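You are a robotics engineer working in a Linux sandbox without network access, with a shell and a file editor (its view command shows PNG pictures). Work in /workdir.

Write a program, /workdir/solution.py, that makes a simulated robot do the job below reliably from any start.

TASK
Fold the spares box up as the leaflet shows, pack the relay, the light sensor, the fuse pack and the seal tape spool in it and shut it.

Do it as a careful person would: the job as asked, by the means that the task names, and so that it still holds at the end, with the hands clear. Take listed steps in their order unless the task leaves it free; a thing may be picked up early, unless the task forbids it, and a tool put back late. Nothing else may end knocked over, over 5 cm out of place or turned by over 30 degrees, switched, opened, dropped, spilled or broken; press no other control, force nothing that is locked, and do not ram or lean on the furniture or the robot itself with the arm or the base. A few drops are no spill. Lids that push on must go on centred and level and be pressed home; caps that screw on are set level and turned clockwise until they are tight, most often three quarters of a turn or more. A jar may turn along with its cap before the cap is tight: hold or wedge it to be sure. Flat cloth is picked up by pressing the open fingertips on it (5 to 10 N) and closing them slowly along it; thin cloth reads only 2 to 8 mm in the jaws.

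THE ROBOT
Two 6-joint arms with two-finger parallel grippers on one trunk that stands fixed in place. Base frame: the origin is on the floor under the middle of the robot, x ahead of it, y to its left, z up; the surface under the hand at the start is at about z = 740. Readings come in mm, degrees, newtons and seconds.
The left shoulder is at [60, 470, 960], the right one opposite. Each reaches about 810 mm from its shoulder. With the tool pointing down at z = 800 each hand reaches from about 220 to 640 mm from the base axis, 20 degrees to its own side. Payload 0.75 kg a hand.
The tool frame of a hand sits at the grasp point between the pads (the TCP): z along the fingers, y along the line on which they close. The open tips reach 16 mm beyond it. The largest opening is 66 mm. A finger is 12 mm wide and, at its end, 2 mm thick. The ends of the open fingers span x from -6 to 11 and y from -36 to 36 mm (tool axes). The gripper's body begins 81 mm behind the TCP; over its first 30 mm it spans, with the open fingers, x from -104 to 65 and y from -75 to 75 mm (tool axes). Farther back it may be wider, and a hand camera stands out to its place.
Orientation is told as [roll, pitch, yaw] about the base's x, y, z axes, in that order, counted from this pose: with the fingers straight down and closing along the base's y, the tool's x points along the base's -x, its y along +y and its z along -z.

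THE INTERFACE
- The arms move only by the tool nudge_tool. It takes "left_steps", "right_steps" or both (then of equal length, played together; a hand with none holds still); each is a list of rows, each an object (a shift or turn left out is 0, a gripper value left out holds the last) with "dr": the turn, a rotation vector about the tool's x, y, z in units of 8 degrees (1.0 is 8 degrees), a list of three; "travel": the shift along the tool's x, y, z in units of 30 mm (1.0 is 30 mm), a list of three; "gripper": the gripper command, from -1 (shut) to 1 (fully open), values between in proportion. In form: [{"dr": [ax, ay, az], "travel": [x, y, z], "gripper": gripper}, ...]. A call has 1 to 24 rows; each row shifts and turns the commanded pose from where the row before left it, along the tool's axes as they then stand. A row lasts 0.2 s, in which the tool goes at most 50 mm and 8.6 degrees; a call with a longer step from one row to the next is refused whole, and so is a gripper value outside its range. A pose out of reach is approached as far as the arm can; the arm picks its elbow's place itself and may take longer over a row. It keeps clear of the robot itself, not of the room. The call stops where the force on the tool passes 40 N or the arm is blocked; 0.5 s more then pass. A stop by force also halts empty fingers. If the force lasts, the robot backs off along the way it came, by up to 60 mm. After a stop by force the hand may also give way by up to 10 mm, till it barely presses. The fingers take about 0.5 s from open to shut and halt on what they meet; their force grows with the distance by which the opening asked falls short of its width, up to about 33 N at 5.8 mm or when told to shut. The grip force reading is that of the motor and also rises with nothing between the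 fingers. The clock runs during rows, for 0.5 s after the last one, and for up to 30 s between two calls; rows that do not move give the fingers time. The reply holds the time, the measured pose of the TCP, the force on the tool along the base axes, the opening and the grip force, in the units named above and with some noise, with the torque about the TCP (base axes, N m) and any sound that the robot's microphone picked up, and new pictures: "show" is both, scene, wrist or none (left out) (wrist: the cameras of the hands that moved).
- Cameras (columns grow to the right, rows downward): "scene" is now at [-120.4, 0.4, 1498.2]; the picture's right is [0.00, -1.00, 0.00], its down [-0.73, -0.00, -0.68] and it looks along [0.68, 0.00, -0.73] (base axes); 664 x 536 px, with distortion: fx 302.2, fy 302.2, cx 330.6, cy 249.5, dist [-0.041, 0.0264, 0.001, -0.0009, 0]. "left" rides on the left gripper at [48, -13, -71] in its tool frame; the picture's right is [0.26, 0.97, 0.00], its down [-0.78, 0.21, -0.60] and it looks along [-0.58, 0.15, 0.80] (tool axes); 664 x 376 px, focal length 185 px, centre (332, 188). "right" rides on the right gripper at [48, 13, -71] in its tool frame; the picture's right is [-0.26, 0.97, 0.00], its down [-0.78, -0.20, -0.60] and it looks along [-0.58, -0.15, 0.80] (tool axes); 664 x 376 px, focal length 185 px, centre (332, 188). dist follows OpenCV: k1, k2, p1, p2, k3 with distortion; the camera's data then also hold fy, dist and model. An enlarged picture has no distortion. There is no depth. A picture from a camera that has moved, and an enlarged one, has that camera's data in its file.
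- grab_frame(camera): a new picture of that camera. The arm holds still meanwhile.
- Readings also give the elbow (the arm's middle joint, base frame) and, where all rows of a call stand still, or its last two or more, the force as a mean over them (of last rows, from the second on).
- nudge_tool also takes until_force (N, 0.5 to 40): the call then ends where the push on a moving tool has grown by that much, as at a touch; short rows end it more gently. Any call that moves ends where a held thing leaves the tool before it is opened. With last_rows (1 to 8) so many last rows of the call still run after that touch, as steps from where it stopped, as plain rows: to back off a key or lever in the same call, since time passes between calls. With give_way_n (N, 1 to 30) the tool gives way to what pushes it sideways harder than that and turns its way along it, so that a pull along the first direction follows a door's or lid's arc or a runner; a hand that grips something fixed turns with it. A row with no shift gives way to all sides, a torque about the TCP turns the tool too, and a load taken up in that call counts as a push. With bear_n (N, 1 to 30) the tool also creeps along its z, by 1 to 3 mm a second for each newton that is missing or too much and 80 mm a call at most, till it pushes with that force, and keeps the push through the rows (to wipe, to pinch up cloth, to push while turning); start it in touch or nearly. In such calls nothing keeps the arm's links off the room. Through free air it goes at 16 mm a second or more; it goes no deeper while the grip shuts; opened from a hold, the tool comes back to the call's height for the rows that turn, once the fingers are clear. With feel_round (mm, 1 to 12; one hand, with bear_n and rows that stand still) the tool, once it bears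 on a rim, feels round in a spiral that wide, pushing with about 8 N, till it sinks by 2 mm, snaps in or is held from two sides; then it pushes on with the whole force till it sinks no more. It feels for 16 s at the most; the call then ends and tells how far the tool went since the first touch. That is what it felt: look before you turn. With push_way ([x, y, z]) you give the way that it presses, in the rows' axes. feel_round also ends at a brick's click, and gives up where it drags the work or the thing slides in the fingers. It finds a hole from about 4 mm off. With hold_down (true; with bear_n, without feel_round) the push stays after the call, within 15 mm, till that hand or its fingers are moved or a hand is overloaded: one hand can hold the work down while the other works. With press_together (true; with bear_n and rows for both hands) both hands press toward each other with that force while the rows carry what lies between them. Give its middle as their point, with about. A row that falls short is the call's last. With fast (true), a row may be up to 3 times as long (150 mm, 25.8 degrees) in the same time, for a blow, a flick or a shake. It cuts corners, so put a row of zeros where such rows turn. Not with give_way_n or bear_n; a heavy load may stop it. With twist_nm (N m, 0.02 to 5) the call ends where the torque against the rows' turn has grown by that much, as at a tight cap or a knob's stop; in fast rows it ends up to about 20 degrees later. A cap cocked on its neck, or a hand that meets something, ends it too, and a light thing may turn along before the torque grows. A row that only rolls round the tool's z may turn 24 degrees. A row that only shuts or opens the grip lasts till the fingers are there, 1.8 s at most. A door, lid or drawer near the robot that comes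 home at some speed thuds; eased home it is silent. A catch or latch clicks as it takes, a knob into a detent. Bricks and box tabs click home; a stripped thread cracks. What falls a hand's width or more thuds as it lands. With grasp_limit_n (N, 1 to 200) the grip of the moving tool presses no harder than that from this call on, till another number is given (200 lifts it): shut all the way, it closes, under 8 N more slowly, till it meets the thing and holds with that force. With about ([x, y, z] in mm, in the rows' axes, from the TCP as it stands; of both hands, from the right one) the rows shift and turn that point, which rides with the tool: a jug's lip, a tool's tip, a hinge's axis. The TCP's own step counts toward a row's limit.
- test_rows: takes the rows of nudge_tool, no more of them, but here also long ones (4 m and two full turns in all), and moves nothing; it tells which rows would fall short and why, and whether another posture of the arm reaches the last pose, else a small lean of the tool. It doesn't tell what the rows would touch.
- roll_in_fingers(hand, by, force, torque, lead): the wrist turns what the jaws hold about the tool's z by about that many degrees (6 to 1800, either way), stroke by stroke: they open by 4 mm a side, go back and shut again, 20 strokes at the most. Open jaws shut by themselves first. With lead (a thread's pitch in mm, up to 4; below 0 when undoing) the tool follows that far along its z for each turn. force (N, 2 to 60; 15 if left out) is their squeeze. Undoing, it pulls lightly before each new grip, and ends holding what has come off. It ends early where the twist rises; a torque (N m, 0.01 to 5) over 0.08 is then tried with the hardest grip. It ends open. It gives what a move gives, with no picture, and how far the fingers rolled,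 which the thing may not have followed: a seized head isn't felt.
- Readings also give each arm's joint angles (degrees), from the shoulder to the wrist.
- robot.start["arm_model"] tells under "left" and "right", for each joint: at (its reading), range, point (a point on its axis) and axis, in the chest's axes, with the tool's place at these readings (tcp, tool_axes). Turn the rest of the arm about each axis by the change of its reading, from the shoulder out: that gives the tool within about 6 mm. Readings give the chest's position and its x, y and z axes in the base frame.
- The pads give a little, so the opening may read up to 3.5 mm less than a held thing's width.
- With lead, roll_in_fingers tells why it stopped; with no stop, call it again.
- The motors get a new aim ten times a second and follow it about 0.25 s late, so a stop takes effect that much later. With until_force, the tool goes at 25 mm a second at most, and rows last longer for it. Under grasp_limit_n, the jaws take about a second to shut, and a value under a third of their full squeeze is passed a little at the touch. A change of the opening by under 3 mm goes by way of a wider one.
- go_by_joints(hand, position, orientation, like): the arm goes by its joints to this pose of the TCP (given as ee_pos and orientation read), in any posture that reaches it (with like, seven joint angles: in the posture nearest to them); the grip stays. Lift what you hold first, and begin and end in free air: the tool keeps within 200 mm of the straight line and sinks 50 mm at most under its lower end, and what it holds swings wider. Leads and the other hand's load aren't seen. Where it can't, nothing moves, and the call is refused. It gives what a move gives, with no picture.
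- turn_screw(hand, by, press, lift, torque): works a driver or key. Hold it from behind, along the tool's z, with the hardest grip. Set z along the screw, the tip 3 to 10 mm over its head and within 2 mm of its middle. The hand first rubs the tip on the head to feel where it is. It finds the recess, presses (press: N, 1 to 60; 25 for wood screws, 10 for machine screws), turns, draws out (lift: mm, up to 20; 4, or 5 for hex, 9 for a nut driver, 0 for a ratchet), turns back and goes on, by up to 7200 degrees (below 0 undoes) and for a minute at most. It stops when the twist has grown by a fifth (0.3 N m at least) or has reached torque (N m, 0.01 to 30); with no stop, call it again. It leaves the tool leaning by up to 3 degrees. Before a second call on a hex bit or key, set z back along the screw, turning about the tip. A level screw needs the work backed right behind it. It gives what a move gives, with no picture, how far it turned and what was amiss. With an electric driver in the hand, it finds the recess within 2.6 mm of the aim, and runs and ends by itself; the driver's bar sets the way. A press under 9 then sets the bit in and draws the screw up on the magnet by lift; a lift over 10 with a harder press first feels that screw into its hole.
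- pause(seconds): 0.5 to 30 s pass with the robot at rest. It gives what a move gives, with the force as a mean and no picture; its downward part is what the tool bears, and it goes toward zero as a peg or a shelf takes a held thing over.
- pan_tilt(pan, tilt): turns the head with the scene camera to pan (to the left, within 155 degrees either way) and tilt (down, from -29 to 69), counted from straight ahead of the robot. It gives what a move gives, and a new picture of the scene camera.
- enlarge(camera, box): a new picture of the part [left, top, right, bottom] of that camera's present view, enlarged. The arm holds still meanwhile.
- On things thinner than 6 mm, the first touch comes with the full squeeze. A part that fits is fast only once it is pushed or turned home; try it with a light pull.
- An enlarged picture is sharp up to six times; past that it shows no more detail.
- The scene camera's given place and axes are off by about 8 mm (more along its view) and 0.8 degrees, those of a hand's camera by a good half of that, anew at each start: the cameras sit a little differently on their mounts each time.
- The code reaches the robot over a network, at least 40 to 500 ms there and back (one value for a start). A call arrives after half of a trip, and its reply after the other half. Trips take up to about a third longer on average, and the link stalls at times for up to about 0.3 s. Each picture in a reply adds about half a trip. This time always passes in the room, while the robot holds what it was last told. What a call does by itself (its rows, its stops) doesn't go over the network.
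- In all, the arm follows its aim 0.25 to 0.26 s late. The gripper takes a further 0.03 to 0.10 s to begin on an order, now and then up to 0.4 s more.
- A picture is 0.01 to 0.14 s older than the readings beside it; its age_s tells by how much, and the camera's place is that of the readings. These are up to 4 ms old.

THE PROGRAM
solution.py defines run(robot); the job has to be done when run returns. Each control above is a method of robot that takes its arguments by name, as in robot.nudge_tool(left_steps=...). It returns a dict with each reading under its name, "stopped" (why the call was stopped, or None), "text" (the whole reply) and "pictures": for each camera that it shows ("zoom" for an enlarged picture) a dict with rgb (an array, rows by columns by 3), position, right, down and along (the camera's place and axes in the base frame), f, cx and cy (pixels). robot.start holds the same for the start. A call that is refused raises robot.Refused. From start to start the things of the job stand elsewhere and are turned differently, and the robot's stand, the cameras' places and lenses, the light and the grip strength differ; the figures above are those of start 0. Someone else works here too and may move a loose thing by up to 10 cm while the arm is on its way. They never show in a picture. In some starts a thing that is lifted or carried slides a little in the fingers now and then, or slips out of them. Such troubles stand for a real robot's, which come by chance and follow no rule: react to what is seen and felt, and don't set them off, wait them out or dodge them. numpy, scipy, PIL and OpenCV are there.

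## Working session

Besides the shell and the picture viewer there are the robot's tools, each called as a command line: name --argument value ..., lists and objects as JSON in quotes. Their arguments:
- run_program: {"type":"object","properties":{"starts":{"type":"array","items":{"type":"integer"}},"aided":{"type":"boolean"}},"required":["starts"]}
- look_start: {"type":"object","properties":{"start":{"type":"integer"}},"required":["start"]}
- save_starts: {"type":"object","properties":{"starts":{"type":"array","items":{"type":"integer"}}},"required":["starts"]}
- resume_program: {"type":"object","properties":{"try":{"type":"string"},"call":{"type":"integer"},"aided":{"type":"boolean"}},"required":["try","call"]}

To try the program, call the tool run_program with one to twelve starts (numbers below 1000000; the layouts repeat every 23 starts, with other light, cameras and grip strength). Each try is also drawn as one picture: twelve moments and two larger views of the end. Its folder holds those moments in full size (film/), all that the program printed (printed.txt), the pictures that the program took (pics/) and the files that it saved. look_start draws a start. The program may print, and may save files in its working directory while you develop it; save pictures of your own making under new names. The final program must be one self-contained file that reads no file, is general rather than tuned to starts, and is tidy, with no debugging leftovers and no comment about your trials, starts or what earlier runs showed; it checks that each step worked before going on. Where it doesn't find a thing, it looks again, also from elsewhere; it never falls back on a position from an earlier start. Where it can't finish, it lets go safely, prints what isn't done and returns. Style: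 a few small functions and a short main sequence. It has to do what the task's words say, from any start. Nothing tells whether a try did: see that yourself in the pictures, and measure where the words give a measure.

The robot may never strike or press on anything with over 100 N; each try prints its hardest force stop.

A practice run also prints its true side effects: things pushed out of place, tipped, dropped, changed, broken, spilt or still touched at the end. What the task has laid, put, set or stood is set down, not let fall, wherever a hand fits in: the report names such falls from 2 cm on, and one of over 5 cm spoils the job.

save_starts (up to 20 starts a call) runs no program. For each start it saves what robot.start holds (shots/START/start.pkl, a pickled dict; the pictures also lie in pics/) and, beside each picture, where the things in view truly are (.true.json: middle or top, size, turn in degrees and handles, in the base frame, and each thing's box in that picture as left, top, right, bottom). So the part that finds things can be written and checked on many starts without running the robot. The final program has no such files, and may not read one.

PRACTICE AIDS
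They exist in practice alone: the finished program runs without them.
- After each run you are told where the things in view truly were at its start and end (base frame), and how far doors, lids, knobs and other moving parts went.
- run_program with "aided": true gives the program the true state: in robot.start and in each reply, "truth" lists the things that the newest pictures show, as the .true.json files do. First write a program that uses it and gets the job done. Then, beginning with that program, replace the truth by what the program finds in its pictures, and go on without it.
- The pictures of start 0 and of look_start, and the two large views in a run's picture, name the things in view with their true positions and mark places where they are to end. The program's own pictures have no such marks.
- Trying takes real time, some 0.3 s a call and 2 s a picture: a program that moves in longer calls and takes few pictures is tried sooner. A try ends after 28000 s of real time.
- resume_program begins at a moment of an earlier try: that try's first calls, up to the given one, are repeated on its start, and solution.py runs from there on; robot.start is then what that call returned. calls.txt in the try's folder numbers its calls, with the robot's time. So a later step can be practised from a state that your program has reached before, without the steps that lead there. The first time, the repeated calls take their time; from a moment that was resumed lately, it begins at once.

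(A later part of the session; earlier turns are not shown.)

resume_program --try "034_start19" --call 167 --aided true

```text
start 19: the program ran to its end; ended at 367 s after 36 calls; force stops 0; side effects: kit box is still touched; picture: runs/041_start19/film.png
truly, at the start (base frame, mm): spares box middle [421.0, 35.0, 741.0], turned 173.0 degrees; relay middle [395.0, 363.0, 750.0], turned -28.0 degrees; spares box inside top [421.0, 33.0, 743.0], turned 173.0 degrees; light sensor middle [548.0, 375.0, 749.0], turned -155.0 degrees; fuse pack middle [286.0, -350.0, 749.0], turned 38.0 degrees; seal tape spool middle [447.0, -420.0, 748.0], turned -107.0 degrees; spares box right front ear middle [323.0, 144.0, 741.0], turned to -0.0 degrees (shut 90.0, open 0.0); spares box wall top middle [436.0, 157.0, 741.0], turned to -0.0 degrees (shut 90.0, open 0.0); spares box inner wall middle [439.0, 184.0, 741.0], turned to 0.0 degrees (shut 90.0, open 0.0); spares box front wall middle [433.0, 130.0, 741.0], turned to -0.0 degrees (shut 90.0, open 0.0); spares box right side middle [311.0, 48.0, 741.0], turned to 0.0 degrees (shut 90.0, open 0.0); spares box left front ear middle [543.0, 118.0, 741.0], turned to -0.0 degrees (shut 90.0, open 0.0); spares box left side middle [531.0, 22.0, 741.0], turned to 0.0 degrees (shut 90.0, open 0.0); spares box right back ear middle [300.0, -47.0, 741.0], turned to 0.0 degrees (shut 90.0, open 0.0); spares box back wall middle [410.0, -60.0, 741.0], turned to -0.0 degrees (shut 90.0, open 0.0); spares box right lid wing middle [299.0, -141.0, 741.0], turned to 0.0 degrees (shut 90.0, open 0.0)
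truly, at the end (base frame, mm): spares box middle [413.0, 31.0, 741.0], turned 177.0 degrees; relay middle [395.0, 363.0, 750.0], turned -28.0 degrees; spares box inside top [413.0, 29.0, 743.0], turned 177.0 degrees; light sensor middle [548.0, 375.0, 749.0], turned -155.0 degrees; fuse pack middle [286.0, -350.0, 749.0], turned 38.0 degrees; seal tape spool middle [447.0, -420.0, 748.0], turned -107.0 degrees; spares box back wall middle [407.0, -65.0, 741.0], turned to 0.2 degrees (shut 90.0, open 0.0); spares box right back ear middle [350.0, -29.0, 764.0], turned to 100.7 degrees (shut 90.0, open 0.0); spares box left back ear middle [472.0, -37.0, 769.0], turned to 98.7 degrees (shut 90.0, open 0.0); spares box inner wall middle [421.0, 181.0, 741.0], turned to 0.1 degrees (shut 90.0, open 0.0); spares box wall top middle [420.0, 154.0, 742.0], turned to -0.1 degrees (shut 90.0, open 0.0); spares box front wall middle [418.0, 126.0, 742.0], turned to -0.0 degrees (shut 90.0, open 0.0); spares box right side middle [327.0, 36.0, 766.0], turned to 91.9 degrees (shut 90.0, open 0.0); spares box left side middle [502.0, 26.0, 765.0], turned to 82.8 degrees (shut 90.0, open 0.0); spares box right front ear middle [360.0, 99.0, 765.0], turned to 96.7 degrees (shut 90.0, open 0.0); spares box left front ear middle [477.0, 92.0, 769.0], turned to 96.8 degrees (shut 90.0, open 0.0)
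truly, parts that move: spares box right front ear turns from 90 (shut) to 0 (open) degrees: -0 at the start, -0 to 96.7 on the way, 96.7 at the end; spares box wall top turns from 90 (shut) to 0 (open) degrees: -0 at the start, -0.2 to 8 on the way, -0.1 at the end; spares box inner wall turns from 90 (shut) to 0 (open) degrees: 0 at the start, 0 to 7.4 on the way, 0.1 at the end; spares box front wall turns from 90 (shut) to 0 (open) degrees: -0 at the start, -0 to 8.8 on the way, -0 at the end; spares box right side turns from 90 (shut) to 0 (open) degrees: 0 at the start, 0 to 92 on the way, 91.9 at the end; spares box left front ear turns from 90 (shut) to 0 (open) degrees: -0 at the start, -0 to 96.9 on the way, 96.8 at the end; spares box left side turns from 90 (shut) to 0 (open) degrees: 0 at the start, 0 to 82.8 on the way, 82.8 at the end; spares box right back ear turns from 90 (shut) to 0 (open) degrees: 0 at the start, 0 to 100.7 on the way, 100.7 at the end
0 land 0.5: (0,1,0.1 F-13,1 -0/0/-0) (0,0,-0.3 F-13,22 -0/0/-0) (1,0,-2.2 F-10,-2 3/1/1) (0,0,-1.0 F-11,-0 3/3/2) (0,1,-0.8 F-8,-2 6/6/5) (1,1,-0.7 F-6,-1 9/8/7) (6,17,3.2 F-1,-2 0/0/0) (6,14,3.5 F-1,-2 0/0/0) 0/0/0
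1 land 0.9: (0,-0,0.2 F-12,3 -0/-0/0) (0,-0,-1.7 F-12,-2 3/1/1) (1,-1,-1.6 F-8,-1 2/2/1) (1,-1,-1.7 F-8,-0 5/5/4) (1,-0,-1.5 F-9,-1 7/8/7) (7,18,4.4 F0,-2 0/-0/-0) (5,14,3.8 F-1,-2 0/-0/-0) 0/-0/-0
2 land 1.1: (0,-0,-0.0 F-14,4 -0/-0/0) (0,-0,0.1 F-13,17 -0/-0/0) (6,-0,-5.1 F-15,0 1/-0/0) (10,26,5.4 F0,-0 1/1/0) (10,24,4.3 F1,-2 1/1/0) (9,23,4.9 F0,-2 1/1/0) (7,19,3.6 F0,-2 1/1/0) (5,15,3.8 F-1,-1 1/1/0) 1/1/0
```

```bash
cd /workdir; ls; ls dev runs; wc -l dev/*.py; cat mk.sh; cat dev/lib.py dev/kin.py
```

```text
an1.py
an2.py
an3.py
an4.py
an5.py
an6.py
an7.py
an8.py
dev
ears.pkl
geo.py
h.pkl
held.pkl
log.pkl
mk.sh
mock.py
mont.py
ov.py
pics
pnp.pkl
rect.py
runs
s19.pkl
s19b.pkl
shots
sides.pkl
solution.py
start0
dev:
base0.py
bot.py
e1.py
e10.py
e11.py
e12.py
e13.py
e14.py
e15.py
e16.py
e17.py
e2.py
e3.py
e4.py
e5.py
e6.py
e7.py
e8.py
e9.py
fold.py
kin.py
lib.py
vis.py

runs:
002_start0
003_start0
004_start0
005_start0
006_start2
006_start5
006_start7
007_start19
008_start19
009_start19
010_start19
011_start19
012_start19
013_start19
014_start19
015_start19
016_start19
017_start19
018_start19
019_start19
020_start19
021_start19
022_start19
023_start19
024_start19
025_start19
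026_start19
027_start19
028_start19
029_start19
030_start19
031_start19
032_start19
033_start19
034_start19
035_start19
036_start19
037_start19
038_start19
039_start19
040_start19
041_start19
   33 dev/base0.py
  145 dev/bot.py
   20 dev/e1.py
   16 dev/e10.py
   15 dev/e11.py
   22 dev/e12.py
   12 dev/e13.py
    3 dev/e14.py
   10 dev/e15.py
    4 dev/e16.py
   18 dev/e17.py
   26 dev/e2.py
   22 dev/e3.py
   23 dev/e4.py
    6 dev/e5.py
   21 dev/e6.py
   16 dev/e7.py
   17 dev/e8.py
    9 dev/e9.py
  124 dev/fold.py
   23 dev/kin.py
   25 dev/lib.py
   36 dev/vis.py
  646 total
#!/bin/bash
# mk.sh experiment [state.pkl]
cd /workdir
cat dev/lib.py dev/kin.py dev/vis.py dev/bot.py dev/fold.py > solution.py
if [ -n "$2" ]; then python3 -c "
import base64;print('import base64\nSTATE=pickle.loads(base64.b64decode(%r))'%base64.b64encode(open('$2','rb').read()))" >> solution.py; fi
cat dev/$1.py >> solution.py
import numpy as np, pickle, cv2
from scipy.spatial.transform import Rotation as Rot
np.set_printoptions(precision=1, suppress=True, linewidth=200)
R0=np.diag([-1.,1,-1])
HANDS=('left','right')
def ori(o): return Rot.from_euler('xyz',o,degrees=True).as_matrix()@R0
def rpy(R): return Rot.from_matrix(R@R0).as_euler('xyz',degrees=True)
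def Rz(a):
    c,s=np.cos(np.radians(a)),np.sin(np.radians(a)); return np.array([[c,-s,0],[s,c,0],[0,0,1]])
def Ry(a):
    c,s=np.cos(np.radians(a)),np.sin(np.radians(a)); return np.array([[c,0,s],[0,1,0],[-s,0,c]])
def Rx(a):
    c,s=np.cos(np.radians(a)),np.sin(np.radians(a)); return np.array([[1,0,0],[0,c,-s],[0,s,c]])
def V(*a): return np.array(a,float)
def rotv(v): return Rot.from_rotvec(v,degrees=True).as_matrix()
def vrot(R): return Rot.from_matrix(R).as_rotvec(degrees=True)
def aim(z,x):
    z=np.array(z,float); z/=np.linalg.norm(z); x=np.array(x,float); x=x-z*(x@z); x/=np.linalg.norm(x)
    return np.stack([x,np.cross(z,x),z],1)
def lean(az,tilt,roll=0):
    "fingers lean towards azimuth az by tilt; roll 0: jaws close level, camera underneath"
    return Rz(az)@Ry(-tilt)@R0@Rz(roll)
def proj(c,P):
    d=np.array(P)-c['position']; z=d@c['along']
    return np.stack([d@c['right']/z*c['f']+c['cx'],d@c['down']/z*c['f']+c['cy']],-1)
SH={'left':V(60,470,960),'right':V(60,-470,960)}
SG={'left':V(-1,1,1,-1,1,-1),'right':np.ones(6)}
LO=V(-175,-104,2,-175,-105,-175); HI=V(175,70,178,175,126,175)
def joints(h,r): return np.delete(r[h+'_joint angles'],2)*SG[h]
def frames(h,q):
    A=Rz(q[0]); U=A@Ry(q[1]); F=U@Ry(q[2]); G=F@Rz(q[3]); H=G@Ry(q[4]); R=H@Rz(q[5])
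    e=SH[h]+U@V(59.55,0,300); w=e+F[:,2]*300
    return [SH[h],SH[h],e,w,w,w],[A[:,2],A[:,1],A[:,1],F[:,2],G[:,1],R[:,2]],R
def fk(h,q,ext=16):
    P,_,R=frames(h,q); return P[3]+R[:,2]*(200+ext),R
def ik(h,p,R,near=None,ext=16):
    w=p-R[:,2]*(200+ext)-SH[h]; az=np.degrees(np.arctan2(w[1],w[0])); r=np.hypot(w[0],w[1]); d=np.linalg.norm(w)
    a=np.hypot(59.55,300)
    if d>a+300: return None
    el=np.degrees(np.arctan2(r,w[2])); up=el-np.degrees(np.arccos((a*a+d*d-300**2)/(2*a*d))); fo=el+np.degrees(np.arccos((300**2+d*d-a*a)/(600*d)))
    q1=up-np.degrees(np.arctan2(59.55,300)); M=(Rz(az)@Ry(fo)).T@R
    b=np.degrees(np.arccos(np.clip(M[2,2],-1,1))); al=np.degrees(np.arctan2(M[1,2],M[0,2])); ga=np.degrees(np.arctan2(M[2,1],-M[2,0]))
    wr=lambda x:(x+180)%360-180
    c=[V(az,q1,fo-q1,al,b,ga),V(az,q1,fo-q1,wr(al+180),-b,wr(ga+180))]
    return c[0] if near is None else min(c,key=lambda q:np.abs(q-near).sum())
def jac(h,q,ext=16):
    P,A,R=frames(h,q); t=P[3]+R[:,2]*(200+ext)
    return np.array([np.r_[np.cross(a,t-p),a] for p,a in zip(P,A)]).T
```

```bash
cd /workdir; cat dev/bot.py dev/fold.py
```

```text
TIP=V(0,0,16)
def lag(h,q,d):
    P,A,R=frames(h,q); a,b=np.sin(np.radians([q[1]+11.2,q[1]+q[2]])); t=[np.cross(R[:,2],[0,0,-1])@x for x in A]
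    sag=V(0,.63*a+.78*b+.22*t[1],.59*b+.2*t[1],.4*t[3],.4*t[4],0)
    return sag-V(.2,.4+.5*a,.47,.18,.17,.24)*d
GIVE=V(.9,.3,.3,1.5,.5,4)
Z3=np.zeros(3)
class Bot:
    def __init__(s,robot,state=None):
        s.r=robot; s.last=robot.start; s.quiet=False; s.log=[]
        s.cal={h:np.zeros(15) for h in HANDS}; s.cam=robot.start['pictures'].get('scene')
        s.bias={h:np.zeros(6) for h in HANDS}; s.dirn={h:np.zeros(6) for h in HANDS}; s.des={}; s.cmd={}; s.goal={}; s.F={h:Z3 for h in HANDS}
        for h in HANDS: s.resync(h)
        if state: s.__dict__.update(state)
    def save(s,name='state'):
        pickle.dump({k:v for k,v in s.__dict__.items() if k not in('r','last','log')},open(name+'.pkl','wb')); pickle.dump(s.log,open('log.pkl','wb')); print('SAVED',name,s.last['t'])
    def read(s,h):
        R=ori(s.last[h+'_orientation']); p=np.array(s.last[h+'_ee_pos'])+R@TIP; q=joints(h,s.last)
        for i in range(2):
            p1,R1=fk(h,q); J=jac(h,q)*np.pi/180; J[3:]*=150
            q=q+np.linalg.solve(J.T@J+np.eye(6)*.05,J.T@np.r_[p-p1,np.radians(vrot(R@R1.T))*150])
        return q
    def resync(s,h):
        q=s.read(h); s.cmd[h]=fk(h,q); s.des[h]=q; s.dirn[h]=np.zeros(6); s.goal[h]=s.true(h,q); s.F[h]=Z3
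    def true(s,h,q):
        p,R=fk(h,q+s.cal[h][:6]); return p+s.cal[h][12:15],R
    def pose(s,h): return s.true(h,s.read(h))
    def solve(s,h,p,R,near=None):
        q=ik(h,p-s.cal[h][12:15],R,near)
        if q is None: raise Exception(f'{h} out of reach {p}')
        q=q-s.cal[h][:6]
        if (q<LO+2).any() or (q>HI-2).any(): raise Exception(f'{h} joint limit {q} {p}')
        return q
    def sync(s,h,p,R,near=None):
        q=s.solve(h,p,R,near); p,R=fk(h,q-lag(h,q,0)); s.F[h]=Z3; s.dirn[h]=np.zeros(6)
        s.last=s.r.go_by_joints(hand=h,position=list(p-R@TIP),orientation=list(rpy(R)),like=list(np.insert(q*SG[h],2,0)))
        s.cmd[h]=(p,R); s.des[h]=q; s.goal[h]=s.true(h,q)
    def move(s,step=25,turn=6,grip=None,hold=0,free=False,comp=True,**kw):
        ways={h:kw.pop(h) for h in HANDS if h in kw}; qs={h:[] for h in ways}; Fs={h:[] for h in ways}
        for k in range(len(next(iter(ways.values())))):
            n=1; a={}; b={}
            for h in ways:
                a[h]=qs[h][-1] if qs[h] else s.des[h]; p,R=s.true(h,a[h]); P,Q=ways[h][k][:2]; F=(*ways[h][k],Z3)[2]; n=max(n,np.linalg.norm(F-s.F[h])/6); b[h]=s.solve(h,P,Q,(None if free is True else free) if free is not False else a[h])
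                n=max(n,np.linalg.norm(P-p)/step,np.linalg.norm(vrot(R.T@Q))/turn)
                if free is not False:
                    F=[fk(h,a[h]+(b[h]-a[h])*t) for t in np.linspace(0,1,9)]
                    n=max(n,*[8*max(np.linalg.norm(f[0]-g[0])/step,np.linalg.norm(vrot(f[1].T@g[1]))/turn) for f,g in zip(F,F[1:])])
            n=int(np.ceil(n-1e-6))
            for h in ways:
                p,R=s.true(h,a[h]); P,Q=s.goal[h]=ways[h][k][:2]; q=a[h]; F0=s.F[h]; F=s.F[h]=(*ways[h][k],Z3)[2]
                for t in np.arange(1,n+1)/n:
                    q=a[h]+(b[h]-a[h])*t if free is not False else s.solve(h,p+(P-p)*t,R@rotv(vrot(R.T@Q)*t),q)
                    qs[h].append(q); Fs[h].append(F0+(F-F0)*t)
        rows={h:[] for h in ways}
        for h in ways:
            for i,(q,F) in enumerate(zip(qs[h],Fs[h])):
                if comp: s.dirn[h]=np.clip(s.dirn[h]+(q-s.des[h])/.12,-1,1)
                s.des[h]=q; P,Q=fk(h,q+s.bias[h]-lag(h,q,s.dirn[h])+GIVE*(jac(h,q)[:3].T@F)/1000); p,R=s.cmd[h]; s.cmd[h]=(P,Q)
                row={'travel':list(R.T@(P-p-(Q-R)@TIP)/30),'dr':list(vrot(R.T@Q)/8)}
                g=grip.get(h) if isinstance(grip,dict) else grip
                if isinstance(g,tuple): m=max(1,int(abs(g[1]-g[0])*10)); g=g[0]+(g[1]-g[0])*np.ceil(m*(i+1)/len(qs[h])-.5)/m
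                if g is not None: row['gripper']=g
                rows[h].append(row)
            rows[h]+=[{}]*hold
        for i in range(0,len(rows[h]),24):
            s.last=s.r.nudge_tool(**{h+'_steps':rows[h][i:i+24] for h in rows},**kw)
            for l in s.last['text'].split('\n'):
                if not l.startswith(('t:','left_','right_','chest','head','left joints','right joints','stops so')): print('  NOTE',l[:200])
            if s.last['stopped']:
                for h in rows: s.resync(h)
                raise Exception('stopped')
        for h in rows: s.log.append(dict(h=h,q=s.read(h),cmd=ik(h,*s.cmd[h],near=s.des[h]),dirn=s.dirn[h],des=s.des[h],F=s.last.get(h+'_mean force',s.last[h+'_contact_force']),T=s.last[h+'_wrist_torque'],hold=hold))
        if not s.quiet: s.rep(*rows)
    def settle(s,*hs,n=3,tol=1.2):
        q=s.quiet; s.quiet=True
        for i in range(n):
            if max(np.linalg.norm(s.goal[h][0]-s.pose(h)[0]) for h in hs)<tol: break
            for h in hs: s.bias[h]=s.bias[h]+s.des[h]-s.read(h)
            s.move(**{h:[s.goal[h]] for h in hs},hold=1)
        s.quiet=q
        if not q: s.rep(*hs)
    def rep(s,*hs):
        o=f"t={s.last['t']:.0f} "
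        for h in hs:
            p,R=s.pose(h); q,Q=s.goal[h]
            try: c,B=s.box()
            except Exception: c,B=V(0,0,0),np.eye(3)
            o+=f"{h[0].upper()}{B.T@(p-c)} e{(B.T@(p-q)).round().astype(int)} F{(B.T@s.last[h+'_contact_force']).round().astype(int)} "
        print(' '.join((o+s.ang()).split()))
    def truth(s): return {t['name'].replace('spares box ',''):t for t in s.last.get('truth',[])}
    def ang(s):
        T=s.truth(); b=T.get('spares box')
        return (f"box {[int(v) for v in b['centre'][:2]]} {b['yaw']:.0f} {'t%d'%b['tilt'] if b['tilt'] else ''} " if b else '')+' '.join(sorted(''.join(w[0] for w in n.split())+f":{t['now']:.0f}" for n,t in T.items() if abs(t.get('now',0))>1))
    def box(s):
        b=s.truth()['spares box']; c=V(b['centre'][0],b['centre'][1],740); return c+getattr(s,'off',0),Rz(b['yaw']+getattr(s,'dyaw',0))
    def zoom(s,P,w=70):
        x,y=proj(s.cam,P); return s.r.enlarge(camera='scene',box=[int(x-w),int(y-w*.8),int(x+w),int(y+w*.8)])
    def camera(s,h,c,cal=None):
        cal=s.cal[h] if cal is None else cal
        p,R=fk(h,c['q']+cal[:6]); return p+cal[12:15]+R@(c['o']+cal[6:9]),R@rotv(cal[9:12])@c['C']
    def snap(s,h,box=None):
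        r=s.r.grab_frame(camera=h) if box is None else s.r.enlarge(camera=h,box=box); c=r['pictures'][h if box is None else 'zoom']
        if 'truth' in r: s.last=dict(s.last,truth=r['truth'])
        c['q']=s.read(h); p,R=fk(h,c['q']); c['o']=R.T@(c['position']-p); c['C']=R.T@camera_axes(c); return c
PARK={'left':(V(300,330,1000),ori([0,0,0])),'right':(V(300,-330,1000),ori([0,0,0]))}
def calibrate(b,c,B):
    obs=[]; mid=c+B@V(0,50,0); yaw0=np.degrees(np.arctan2(B[1,0],B[0,0])); c0=c.copy()
    for h,s in (('left',-1),('right',1)):
        for az,tilt,roll,back,z in ((50,10,0,90,190),(10,25,0,90,150),(95,25,0,100,130),(60,25,-90,20,140),(100,40,-60,90,110),(50,25,70,60,150),(20,35,110,60,110),(50,40,150,110,110),(60,30,0,130,90)):
            R=lean(s*az,tilt,s*roll); d=R@V(-.15,-s*.1,1)
            p=mid+V(0,0,z)-V(d[0],d[1],0)/np.hypot(d[0],d[1])*back
            for k in range(20):
                q=ik(h,p,R)
                if q is not None and q[2]>30 and q[1]<60: break
                p=p+(SH[h]-p)*V(.03,.03,0)
            if q[4]<10 or abs(q[5])>165: print('skip',h,az,q); continue
            b.move(**{h:[(p,R)]},free=True,step=35,hold=2); k=b.snap(h); pc,C=b.camera(h,k); d={}
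            r=fit_blank(k,C.T@B,C.T@(c-pc),dbg=d)
            if r and r[2]>70 and r[2]>.8*r[3]:
                del k['rgb']; obs.append((h,k,r[0],r[1],np.linalg.cholesky(np.linalg.inv(d['cov']*.3+np.eye(6)*.3)).T))
            else: print('bad',h,az,tilt,roll,r and r[2:])
        b.move(**{h:[PARK[h]]},free=True,step=35)
    sig=np.tile([1,1,1,3,2,3,4,4,4,.4,.4,.4,2,2,2],2)
    def f(x):
        out=[x[:30]/sig]; c=c0+V(x[30],x[31],0); B=Rz(yaw0+x[32])
        for h,k,R,t,W in obs:
            pc,C=b.camera(h,k,x[:15] if h=='left' else x[15:30])
            out.append(W@np.r_[np.radians(vrot(C.T@B@R.T))*300,C.T@(c-pc)-t])
        return np.concatenate(out)
    sol=least_squares(f,np.zeros(33),loss='soft_l1'); x=sol.x
    print('cal',len(obs),round(sol.cost),x[:15],x[15:30],x[30:])
    b.cal={'left':x[:15],'right':x[15:30]}; b.obs=obs; b.off=V(x[30],x[31],0); b.dyaw=x[32]
    return c0+V(x[30],x[31],0),Rz(yaw0+x[32])
def yaw_of(B): return np.degrees(np.arctan2(B[1,0],B[0,0]))
def drag(b,c1,yaw1):
    c,B=b.box(); y0=yaw_of(B); dy=(yaw1-y0+180)%360-180
    L=lean(-55,30); R=lean(55,30); pts={'left':V(0,-50,0),'right':V(0,160,0)}; O={'left':L,'right':R}
    def at(t,w): return {h:(c+(c1-c)*t+Rz(y0+dy*t)@pts[h]+V(0,0,w),Rz(dy*(t-.5))@O[h]) for h in HANDS}
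    way=lambda *a:{h:[at(*k)[h] for k in a] for h in HANDS}
    b.move(**way((0,90)),grip=-1,free=True); b.move(**way((0,16))); b.settle(*HANDS)
    b.move(**way((0,0)),step=6); b.move(**way(*[(t,0) for t in np.linspace(0,1,5)]),step=10,hold=1); b.move(**way((1,20),(1,90)),step=15)

def finger(P,R,side=0,gap=66,low=None):
    "tool pose that puts the lowest corner of a finger's inner tip edge at P"
    return P-R@V((11 if R[2,0]<0 else -1) if low is None else low,side*gap/2,0),R
class Job:
    def __init__(s,b):
        s.b=b; s.look()
    def look(s):
        c,B=s.b.box(); s.c=c; s.B=B*[-np.sign(B[0,0]),1,1]
        s.F,s.K=('left','right') if B[1,1]<0 else ('right','left')
    def at(s,p,z,x,side=None,gap=0,low=None,F=Z3):
        R=aim(s.B@z,s.B@x); k=0 if side is None else np.sign(R[:,1]@s.B@side)
        if low is None: low=5 if abs(R[2,0])<.1 else 11 if R[2,0]<0 else -1
        return s.c+s.B@p-R@V(low,k*gap/2,0),R,s.B@F
    def go(s,h,*w,**k): s.b.move(**{h:list(w)},**k)
    def work(s,h,*w,share=.5,**k):
        "move one hand while the holding hand braces against its level force"
        o=s.K if h==s.F else s.F; p,R=s.b.goal[o]; f=V(0,0,s.b.F[o][2])
        s.b.move(**{h:list(w),o:[(p,R,f-share*V(1,1,0)*x[2]) for x in w]},**k)
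    def trace(s,h,ways,gain=.7,most=15,tag=None,gaps=None,**k):
        "follow poses one by one, learning the force that keeps the tip on them"
        b=s.b; d=np.zeros(3)
        for i,(p,R,F) in enumerate(ways):
            if gaps: k['grip']={h:(G(gaps[i]),G(gaps[i+1]))}
            F=F+d; F=F*min(1,most/(np.linalg.norm(F)+1e-6)); d=F-ways[i][2]; s.work(h,(p,R,F),**k)
            J=jac(h,b.des[h])[:3]; c=gain*np.linalg.solve(J*GIVE@J.T/57296+.3*np.eye(3),p-b.pose(h)[0]); d=d+c*min(1,4/np.linalg.norm(c))
            if tag: s.say(f'{tag}{i} ff{(s.B.T@F).round().astype(int)}',h)
    def press(s,h,f):
        for i in range(4):
            e=f-s.b.last[h+'_contact_force'][2]
            if abs(e)<1.5: break
            s.go(h,(*s.b.goal[h],s.b.F[h]-V(0,0,e)),hold=1)
    def reach(s,h,*ways,rise=80,grip=None):
        "go above the first pose with the wrist turned so that all poses can be reached"
        b=s.b; p,R=ways[0][:2]; top=(p+V(0,0,rise),R); best=None
        for flip in (0,1):
            q=ik(h,*top)
            if flip: q=V(*q[:3],q[3]-180*np.sign(q[3]),-q[4],q[5]-180*np.sign(q[5]))
            Q=[q]
            for w in ways: Q.append(ik(h,*w[:2],Q[-1]))
            Q=np.array(Q); room=min((Q-LO).min(),(HI-Q).min(),15)-3*flip
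            if best is None or room>best[0]: best=room,q
        q=best[1]
        if q[4]*b.des[h][4]<0:
            b.sync(h,*top,q)
            if grip is not None: s.go(h,top,grip=grip)
        else: s.go(h,top,grip=grip,free=q,step=35,turn=7)
    def angle(s,n):
        s.b.last=s.b.r.pause(seconds=.5) if n not in s.b.truth() else s.b.last
        return s.b.truth().get(n,{}).get('now',0)
    def name(s,k): return 'right' if (k>0)==(s.F=='left') else 'left'
    def changed(s):
        w=s.b.ang().split(); old=getattr(s,'old',[]); s.old=w; return ' '.join((w[:4] if w[:4]!=old[:4] else [])+[x for x in w[4:] if x not in old])
    def up(s,h,d=70,**k):
        p,R=s.b.goal[h]; s.go(h,(p+V(0,0,d),R),**k)
    def say(s,t,h=None,only=''):
        o=t
        if h: p,R=s.b.pose(h); o+=f" e{(s.B.T@(p-s.b.goal[h][0])).round().astype(int)} F{(s.B.T@s.b.last[h+'_contact_force']).round().astype(int)}"
        print(' '.join((o+' '+s.changed()).split())); pickle.dump(s.b.log,open('log.pkl','wb'))
def G(mm): return mm/33-1
def down(tilt,az):
    "direction tilted from straight down towards azimuth az (0: +u, 90: +v)"
    return Rz(az)@Ry(-tilt)@V(0,0,-1)
DOWN=V(0,0,-1); U=V(1,0,0); VV=V(0,1,0)
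def hold(j,h,u,v,tilt,az,gap=0,f=26,top=80):
    z=down(tilt,az); P=lambda w,f=0:j.at(V(u,v,w),z,DOWN,F=V(0,0,-f))
    j.reach(h,P(3),grip=G(gap),rise=top); j.go(h,P(12),step=20); j.go(h,P(4),P(3,f*.6),step=5); j.press(h,f)
def release(j,h,d=80):
    p,R=j.b.goal[h]; j.go(h,(p,R),(p+V(0,0,d),R),step=20)
def pry(j,h,edge,N,top,T,lifted):
    "lift a flat panel by friction on its cut edge, so that it stays a little off the table"
    b=j.b
    for n in range(4):
        j.go(h,edge(0,out=6,w=10),step=20); j.go(h,edge(0,out=5,w=2),edge(0,-1,out=5),step=3); w=np.clip(b.pose(h)[0][2]-b.goal[h][0][2],-2,2)
        j.work(h,edge(0,out=4,w=w-.2),edge(0,0,3,w=w-.2),edge(0,0,N,w=w-.2),step=2,hold=1)
        j.work(h,edge(0,.5,N,w=w+2),step=1)
        j.work(h,*[edge(top*k,T*k,N) for k in (.4,.7,1)],step=3,hold=4); j.say('lift',h)
        j.work(h,edge(top,T/2,2),edge(top,out=8),step=5); j.say('off',h)
        if lifted(): return
        N+=1.5
    raise Exception('edge does not lift')
def side(j,s,be=12,ga=30,v=-35):
    h=j.F; x=U*s; S=V(s,1,1); z=S*(Ry(be)@down(ga,90))
    def pad(th,T=0,N=0,out=0,w=0,r=48,deep=0):
        p=V(86.6+out,v,1.5+w)+Ry(-th)@V(r,0,-1.5)+deep*V(-np.sin(np.radians(be)),0,-1)
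        return j.at(S*p,z,-VV,x,66,F=S*(Ry(-th)@V(-N,0,T)))
    j.reach(h,pad(0,out=5),pad(160),grip=1); pry(j,h,pad,11,20,5,lambda:j.angle(j.name(s)+' side')>1.5); j.go(h,pad(0,out=5,w=1.5),step=5)
    j.work(h,pad(0,-1,out=4),pad(0,-1,5,out=-1),pad(12,3,7,deep=3),pad(24,5,7,deep=4),pad(36,5,4,deep=6),step=4); j.say('second',h)
    j.trace(h,[pad(55,4,2,deep=10),pad(75,4,r=38),pad(95,4,r=38),pad(115,4,r=38),pad(130,5,r=38),pad(142,6,r=38),pad(152,8,r=38),pad(160,9,r=38),pad(160,9,r=38)],step=6,tag='t')
    j.b.last=j.b.r.pause(seconds=8); j.say('flat',h); j.b.snap(h)
    j.work(h,pad(145,4,r=38),pad(120,2,r=38),pad(100,r=38),pad(80,out=8),step=12); j.up(h,70); j.say('done',h)
def ear(j,s,e,top=162,ga=27,gap=50):
    h=j.F if e<0 else j.K; S=V(s,-e,1)
    def pad(a,T=0,r=42,w=15,out=0):
        y=np.clip(a,0,90); N=Rz(-a)@U; c=Rz(a-y)@U; be=np.interp(a,(0,90,140),(8,0,-20))
        p=V(86.6,-68.2,w)+Rz(-a)@V(1.5+6*abs(c[1])+out,-r,0)
        return j.at(S*p,S*(Ry(be)@down(ga,90)),S*(Rz(-y)@-VV),S*(Rz(-y)@U),gap,low=5,F=-S*N*T)
    st=pad(-40,out=8,r=38)
    j.reach(h,st,pad(45),pad(90),pad(top),grip=G(gap),rise=60); j.go(h,st,step=15)
    j.work(h,pad(-10,1),pad(20,2),pad(50,2),step=12); j.say('e50',h)
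    j.trace(h,[pad(a,2.5) for a in (80,105,130,150,top,top)],step=10,most=7,tag='e')
    j.b.last=j.b.r.pause(seconds=4); j.say('flat',h)
    j.work(h,pad(140,1),pad(115),pad(95),pad(90,out=10),step=12); j.up(h,70); j.say('done',h)
def front(j):
    h=j.F; x=U*j.cam
    def lift(th,T=0,N=0,out=0,w=0): return j.at(V(0,-71.6-out,1.5+w)+Rx(-th)@V(0,-102.1,-1.5),Ry(15)@down(7,90),x,-VV,66,F=Rx(-th)@V(0,N,T))
    def rise(th,T=0,r=84,w=0,gap=0): return j.at(V(0,-71.6,1.5+w)+Rx(-th)@V(0,-r,-4),down(np.interp(th,(0,90),(35,25)),90),x,VV,gap,F=Rx(-th)@V(0,0,T))
    def over(ph,gap,T=0,r=32):
        p=V(0,-71.6,49.5)+Rx(-min(ph*.8,90))@V(0,0,6.8)+Rx(-ph)@V(0,-1.5-2*max(0,np.cos(np.radians(ph))),r)
        return j.at(p,down(np.interp(ph,(30,90,120),(25,5,0)),90),x,VV,gap,low=5,F=Rx(-ph)@V(0,T,0))
    j.reach(h,lift(0,out=5),rise(0),over(180,10),grip=1); pry(j,h,lift,10,26,2,lambda:j.angle('front wall')+j.angle('wall top')/2>5)
    j.go(h,rise(12,r=135),grip=-1); j.go(h,rise(0,r=112,w=8),step=12); j.work(h,rise(0,r=92,w=8),rise(15,1),rise(30,2),rise(45,2),step=10)
    j.work(h,rise(65,2,gap=50),grip={h:(-1,G(50))},step=6); j.say('rise',h)
    j.trace(h,[rise(85,2,gap=50),over(25,50,3),over(50,50,4),over(70,50,5),over(90,50,6)],step=8,tag='o')
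    way=((105,46,7),(120,39,7),(135,33,5))
    j.trace(h,[over(*w) for w in way],gaps=[50]+[w[1] for w in way],step=8,tag='p',most=10)
    j.work(h,over(180,10),grip={h:-1},step=7,hold=4); j.say(f"shut {j.b.last[h+'_finger_gap']}",h); j.b.zoom(j.c,70); j.b.snap(h)
    j.go(h,over(180,10),grip=G(30),hold=3); j.up(h,70); j.say('done',h)
def shift(j,c1,yaw1,f=7):
    b=j.b; c,B=j.c,j.B; y0=yaw_of(B); dy=(yaw1-y0+180)%360-180; pts={j.F:V(0,-90,3),j.K:V(0,180,3)}
    def at(h,t,w=0,f=0,go=0):
        P=lambda t:c+(c1-c)*t+Rz(dy*t)@B@pts[h]; d=P(t+.01)-P(t); d=d/np.linalg.norm(d); m=P(.5)-SH[h]
        az=np.degrees(np.arctan2(m[1],m[0])); az+=.3*(np.sign(az)*90-az); R=lean(az+dy*(t-.5),25)
        return P(t)+V(0,0,w)-R@V(11,0,0),R,V(0,0,-f)+d*f*.4*go
    def both(*a,**k): b.move(**{h:[at(h,*x) for x in a] for h in HANDS},**k)
    both((0,80),grip=-1,free=True,step=35); both((0,10),step=20); both((0,1),(0,0,f),step=5); j.say('press',j.F); j.say('press',j.K)
    both((0,0,f,1),*[(t,0,f,1) for t in np.linspace(0,1,5)[1:]],(1,0,f),step=8); j.say('drag',j.F); j.say('drag',j.K)
    both((1,2),(1,20),(1,80),step=15)
```

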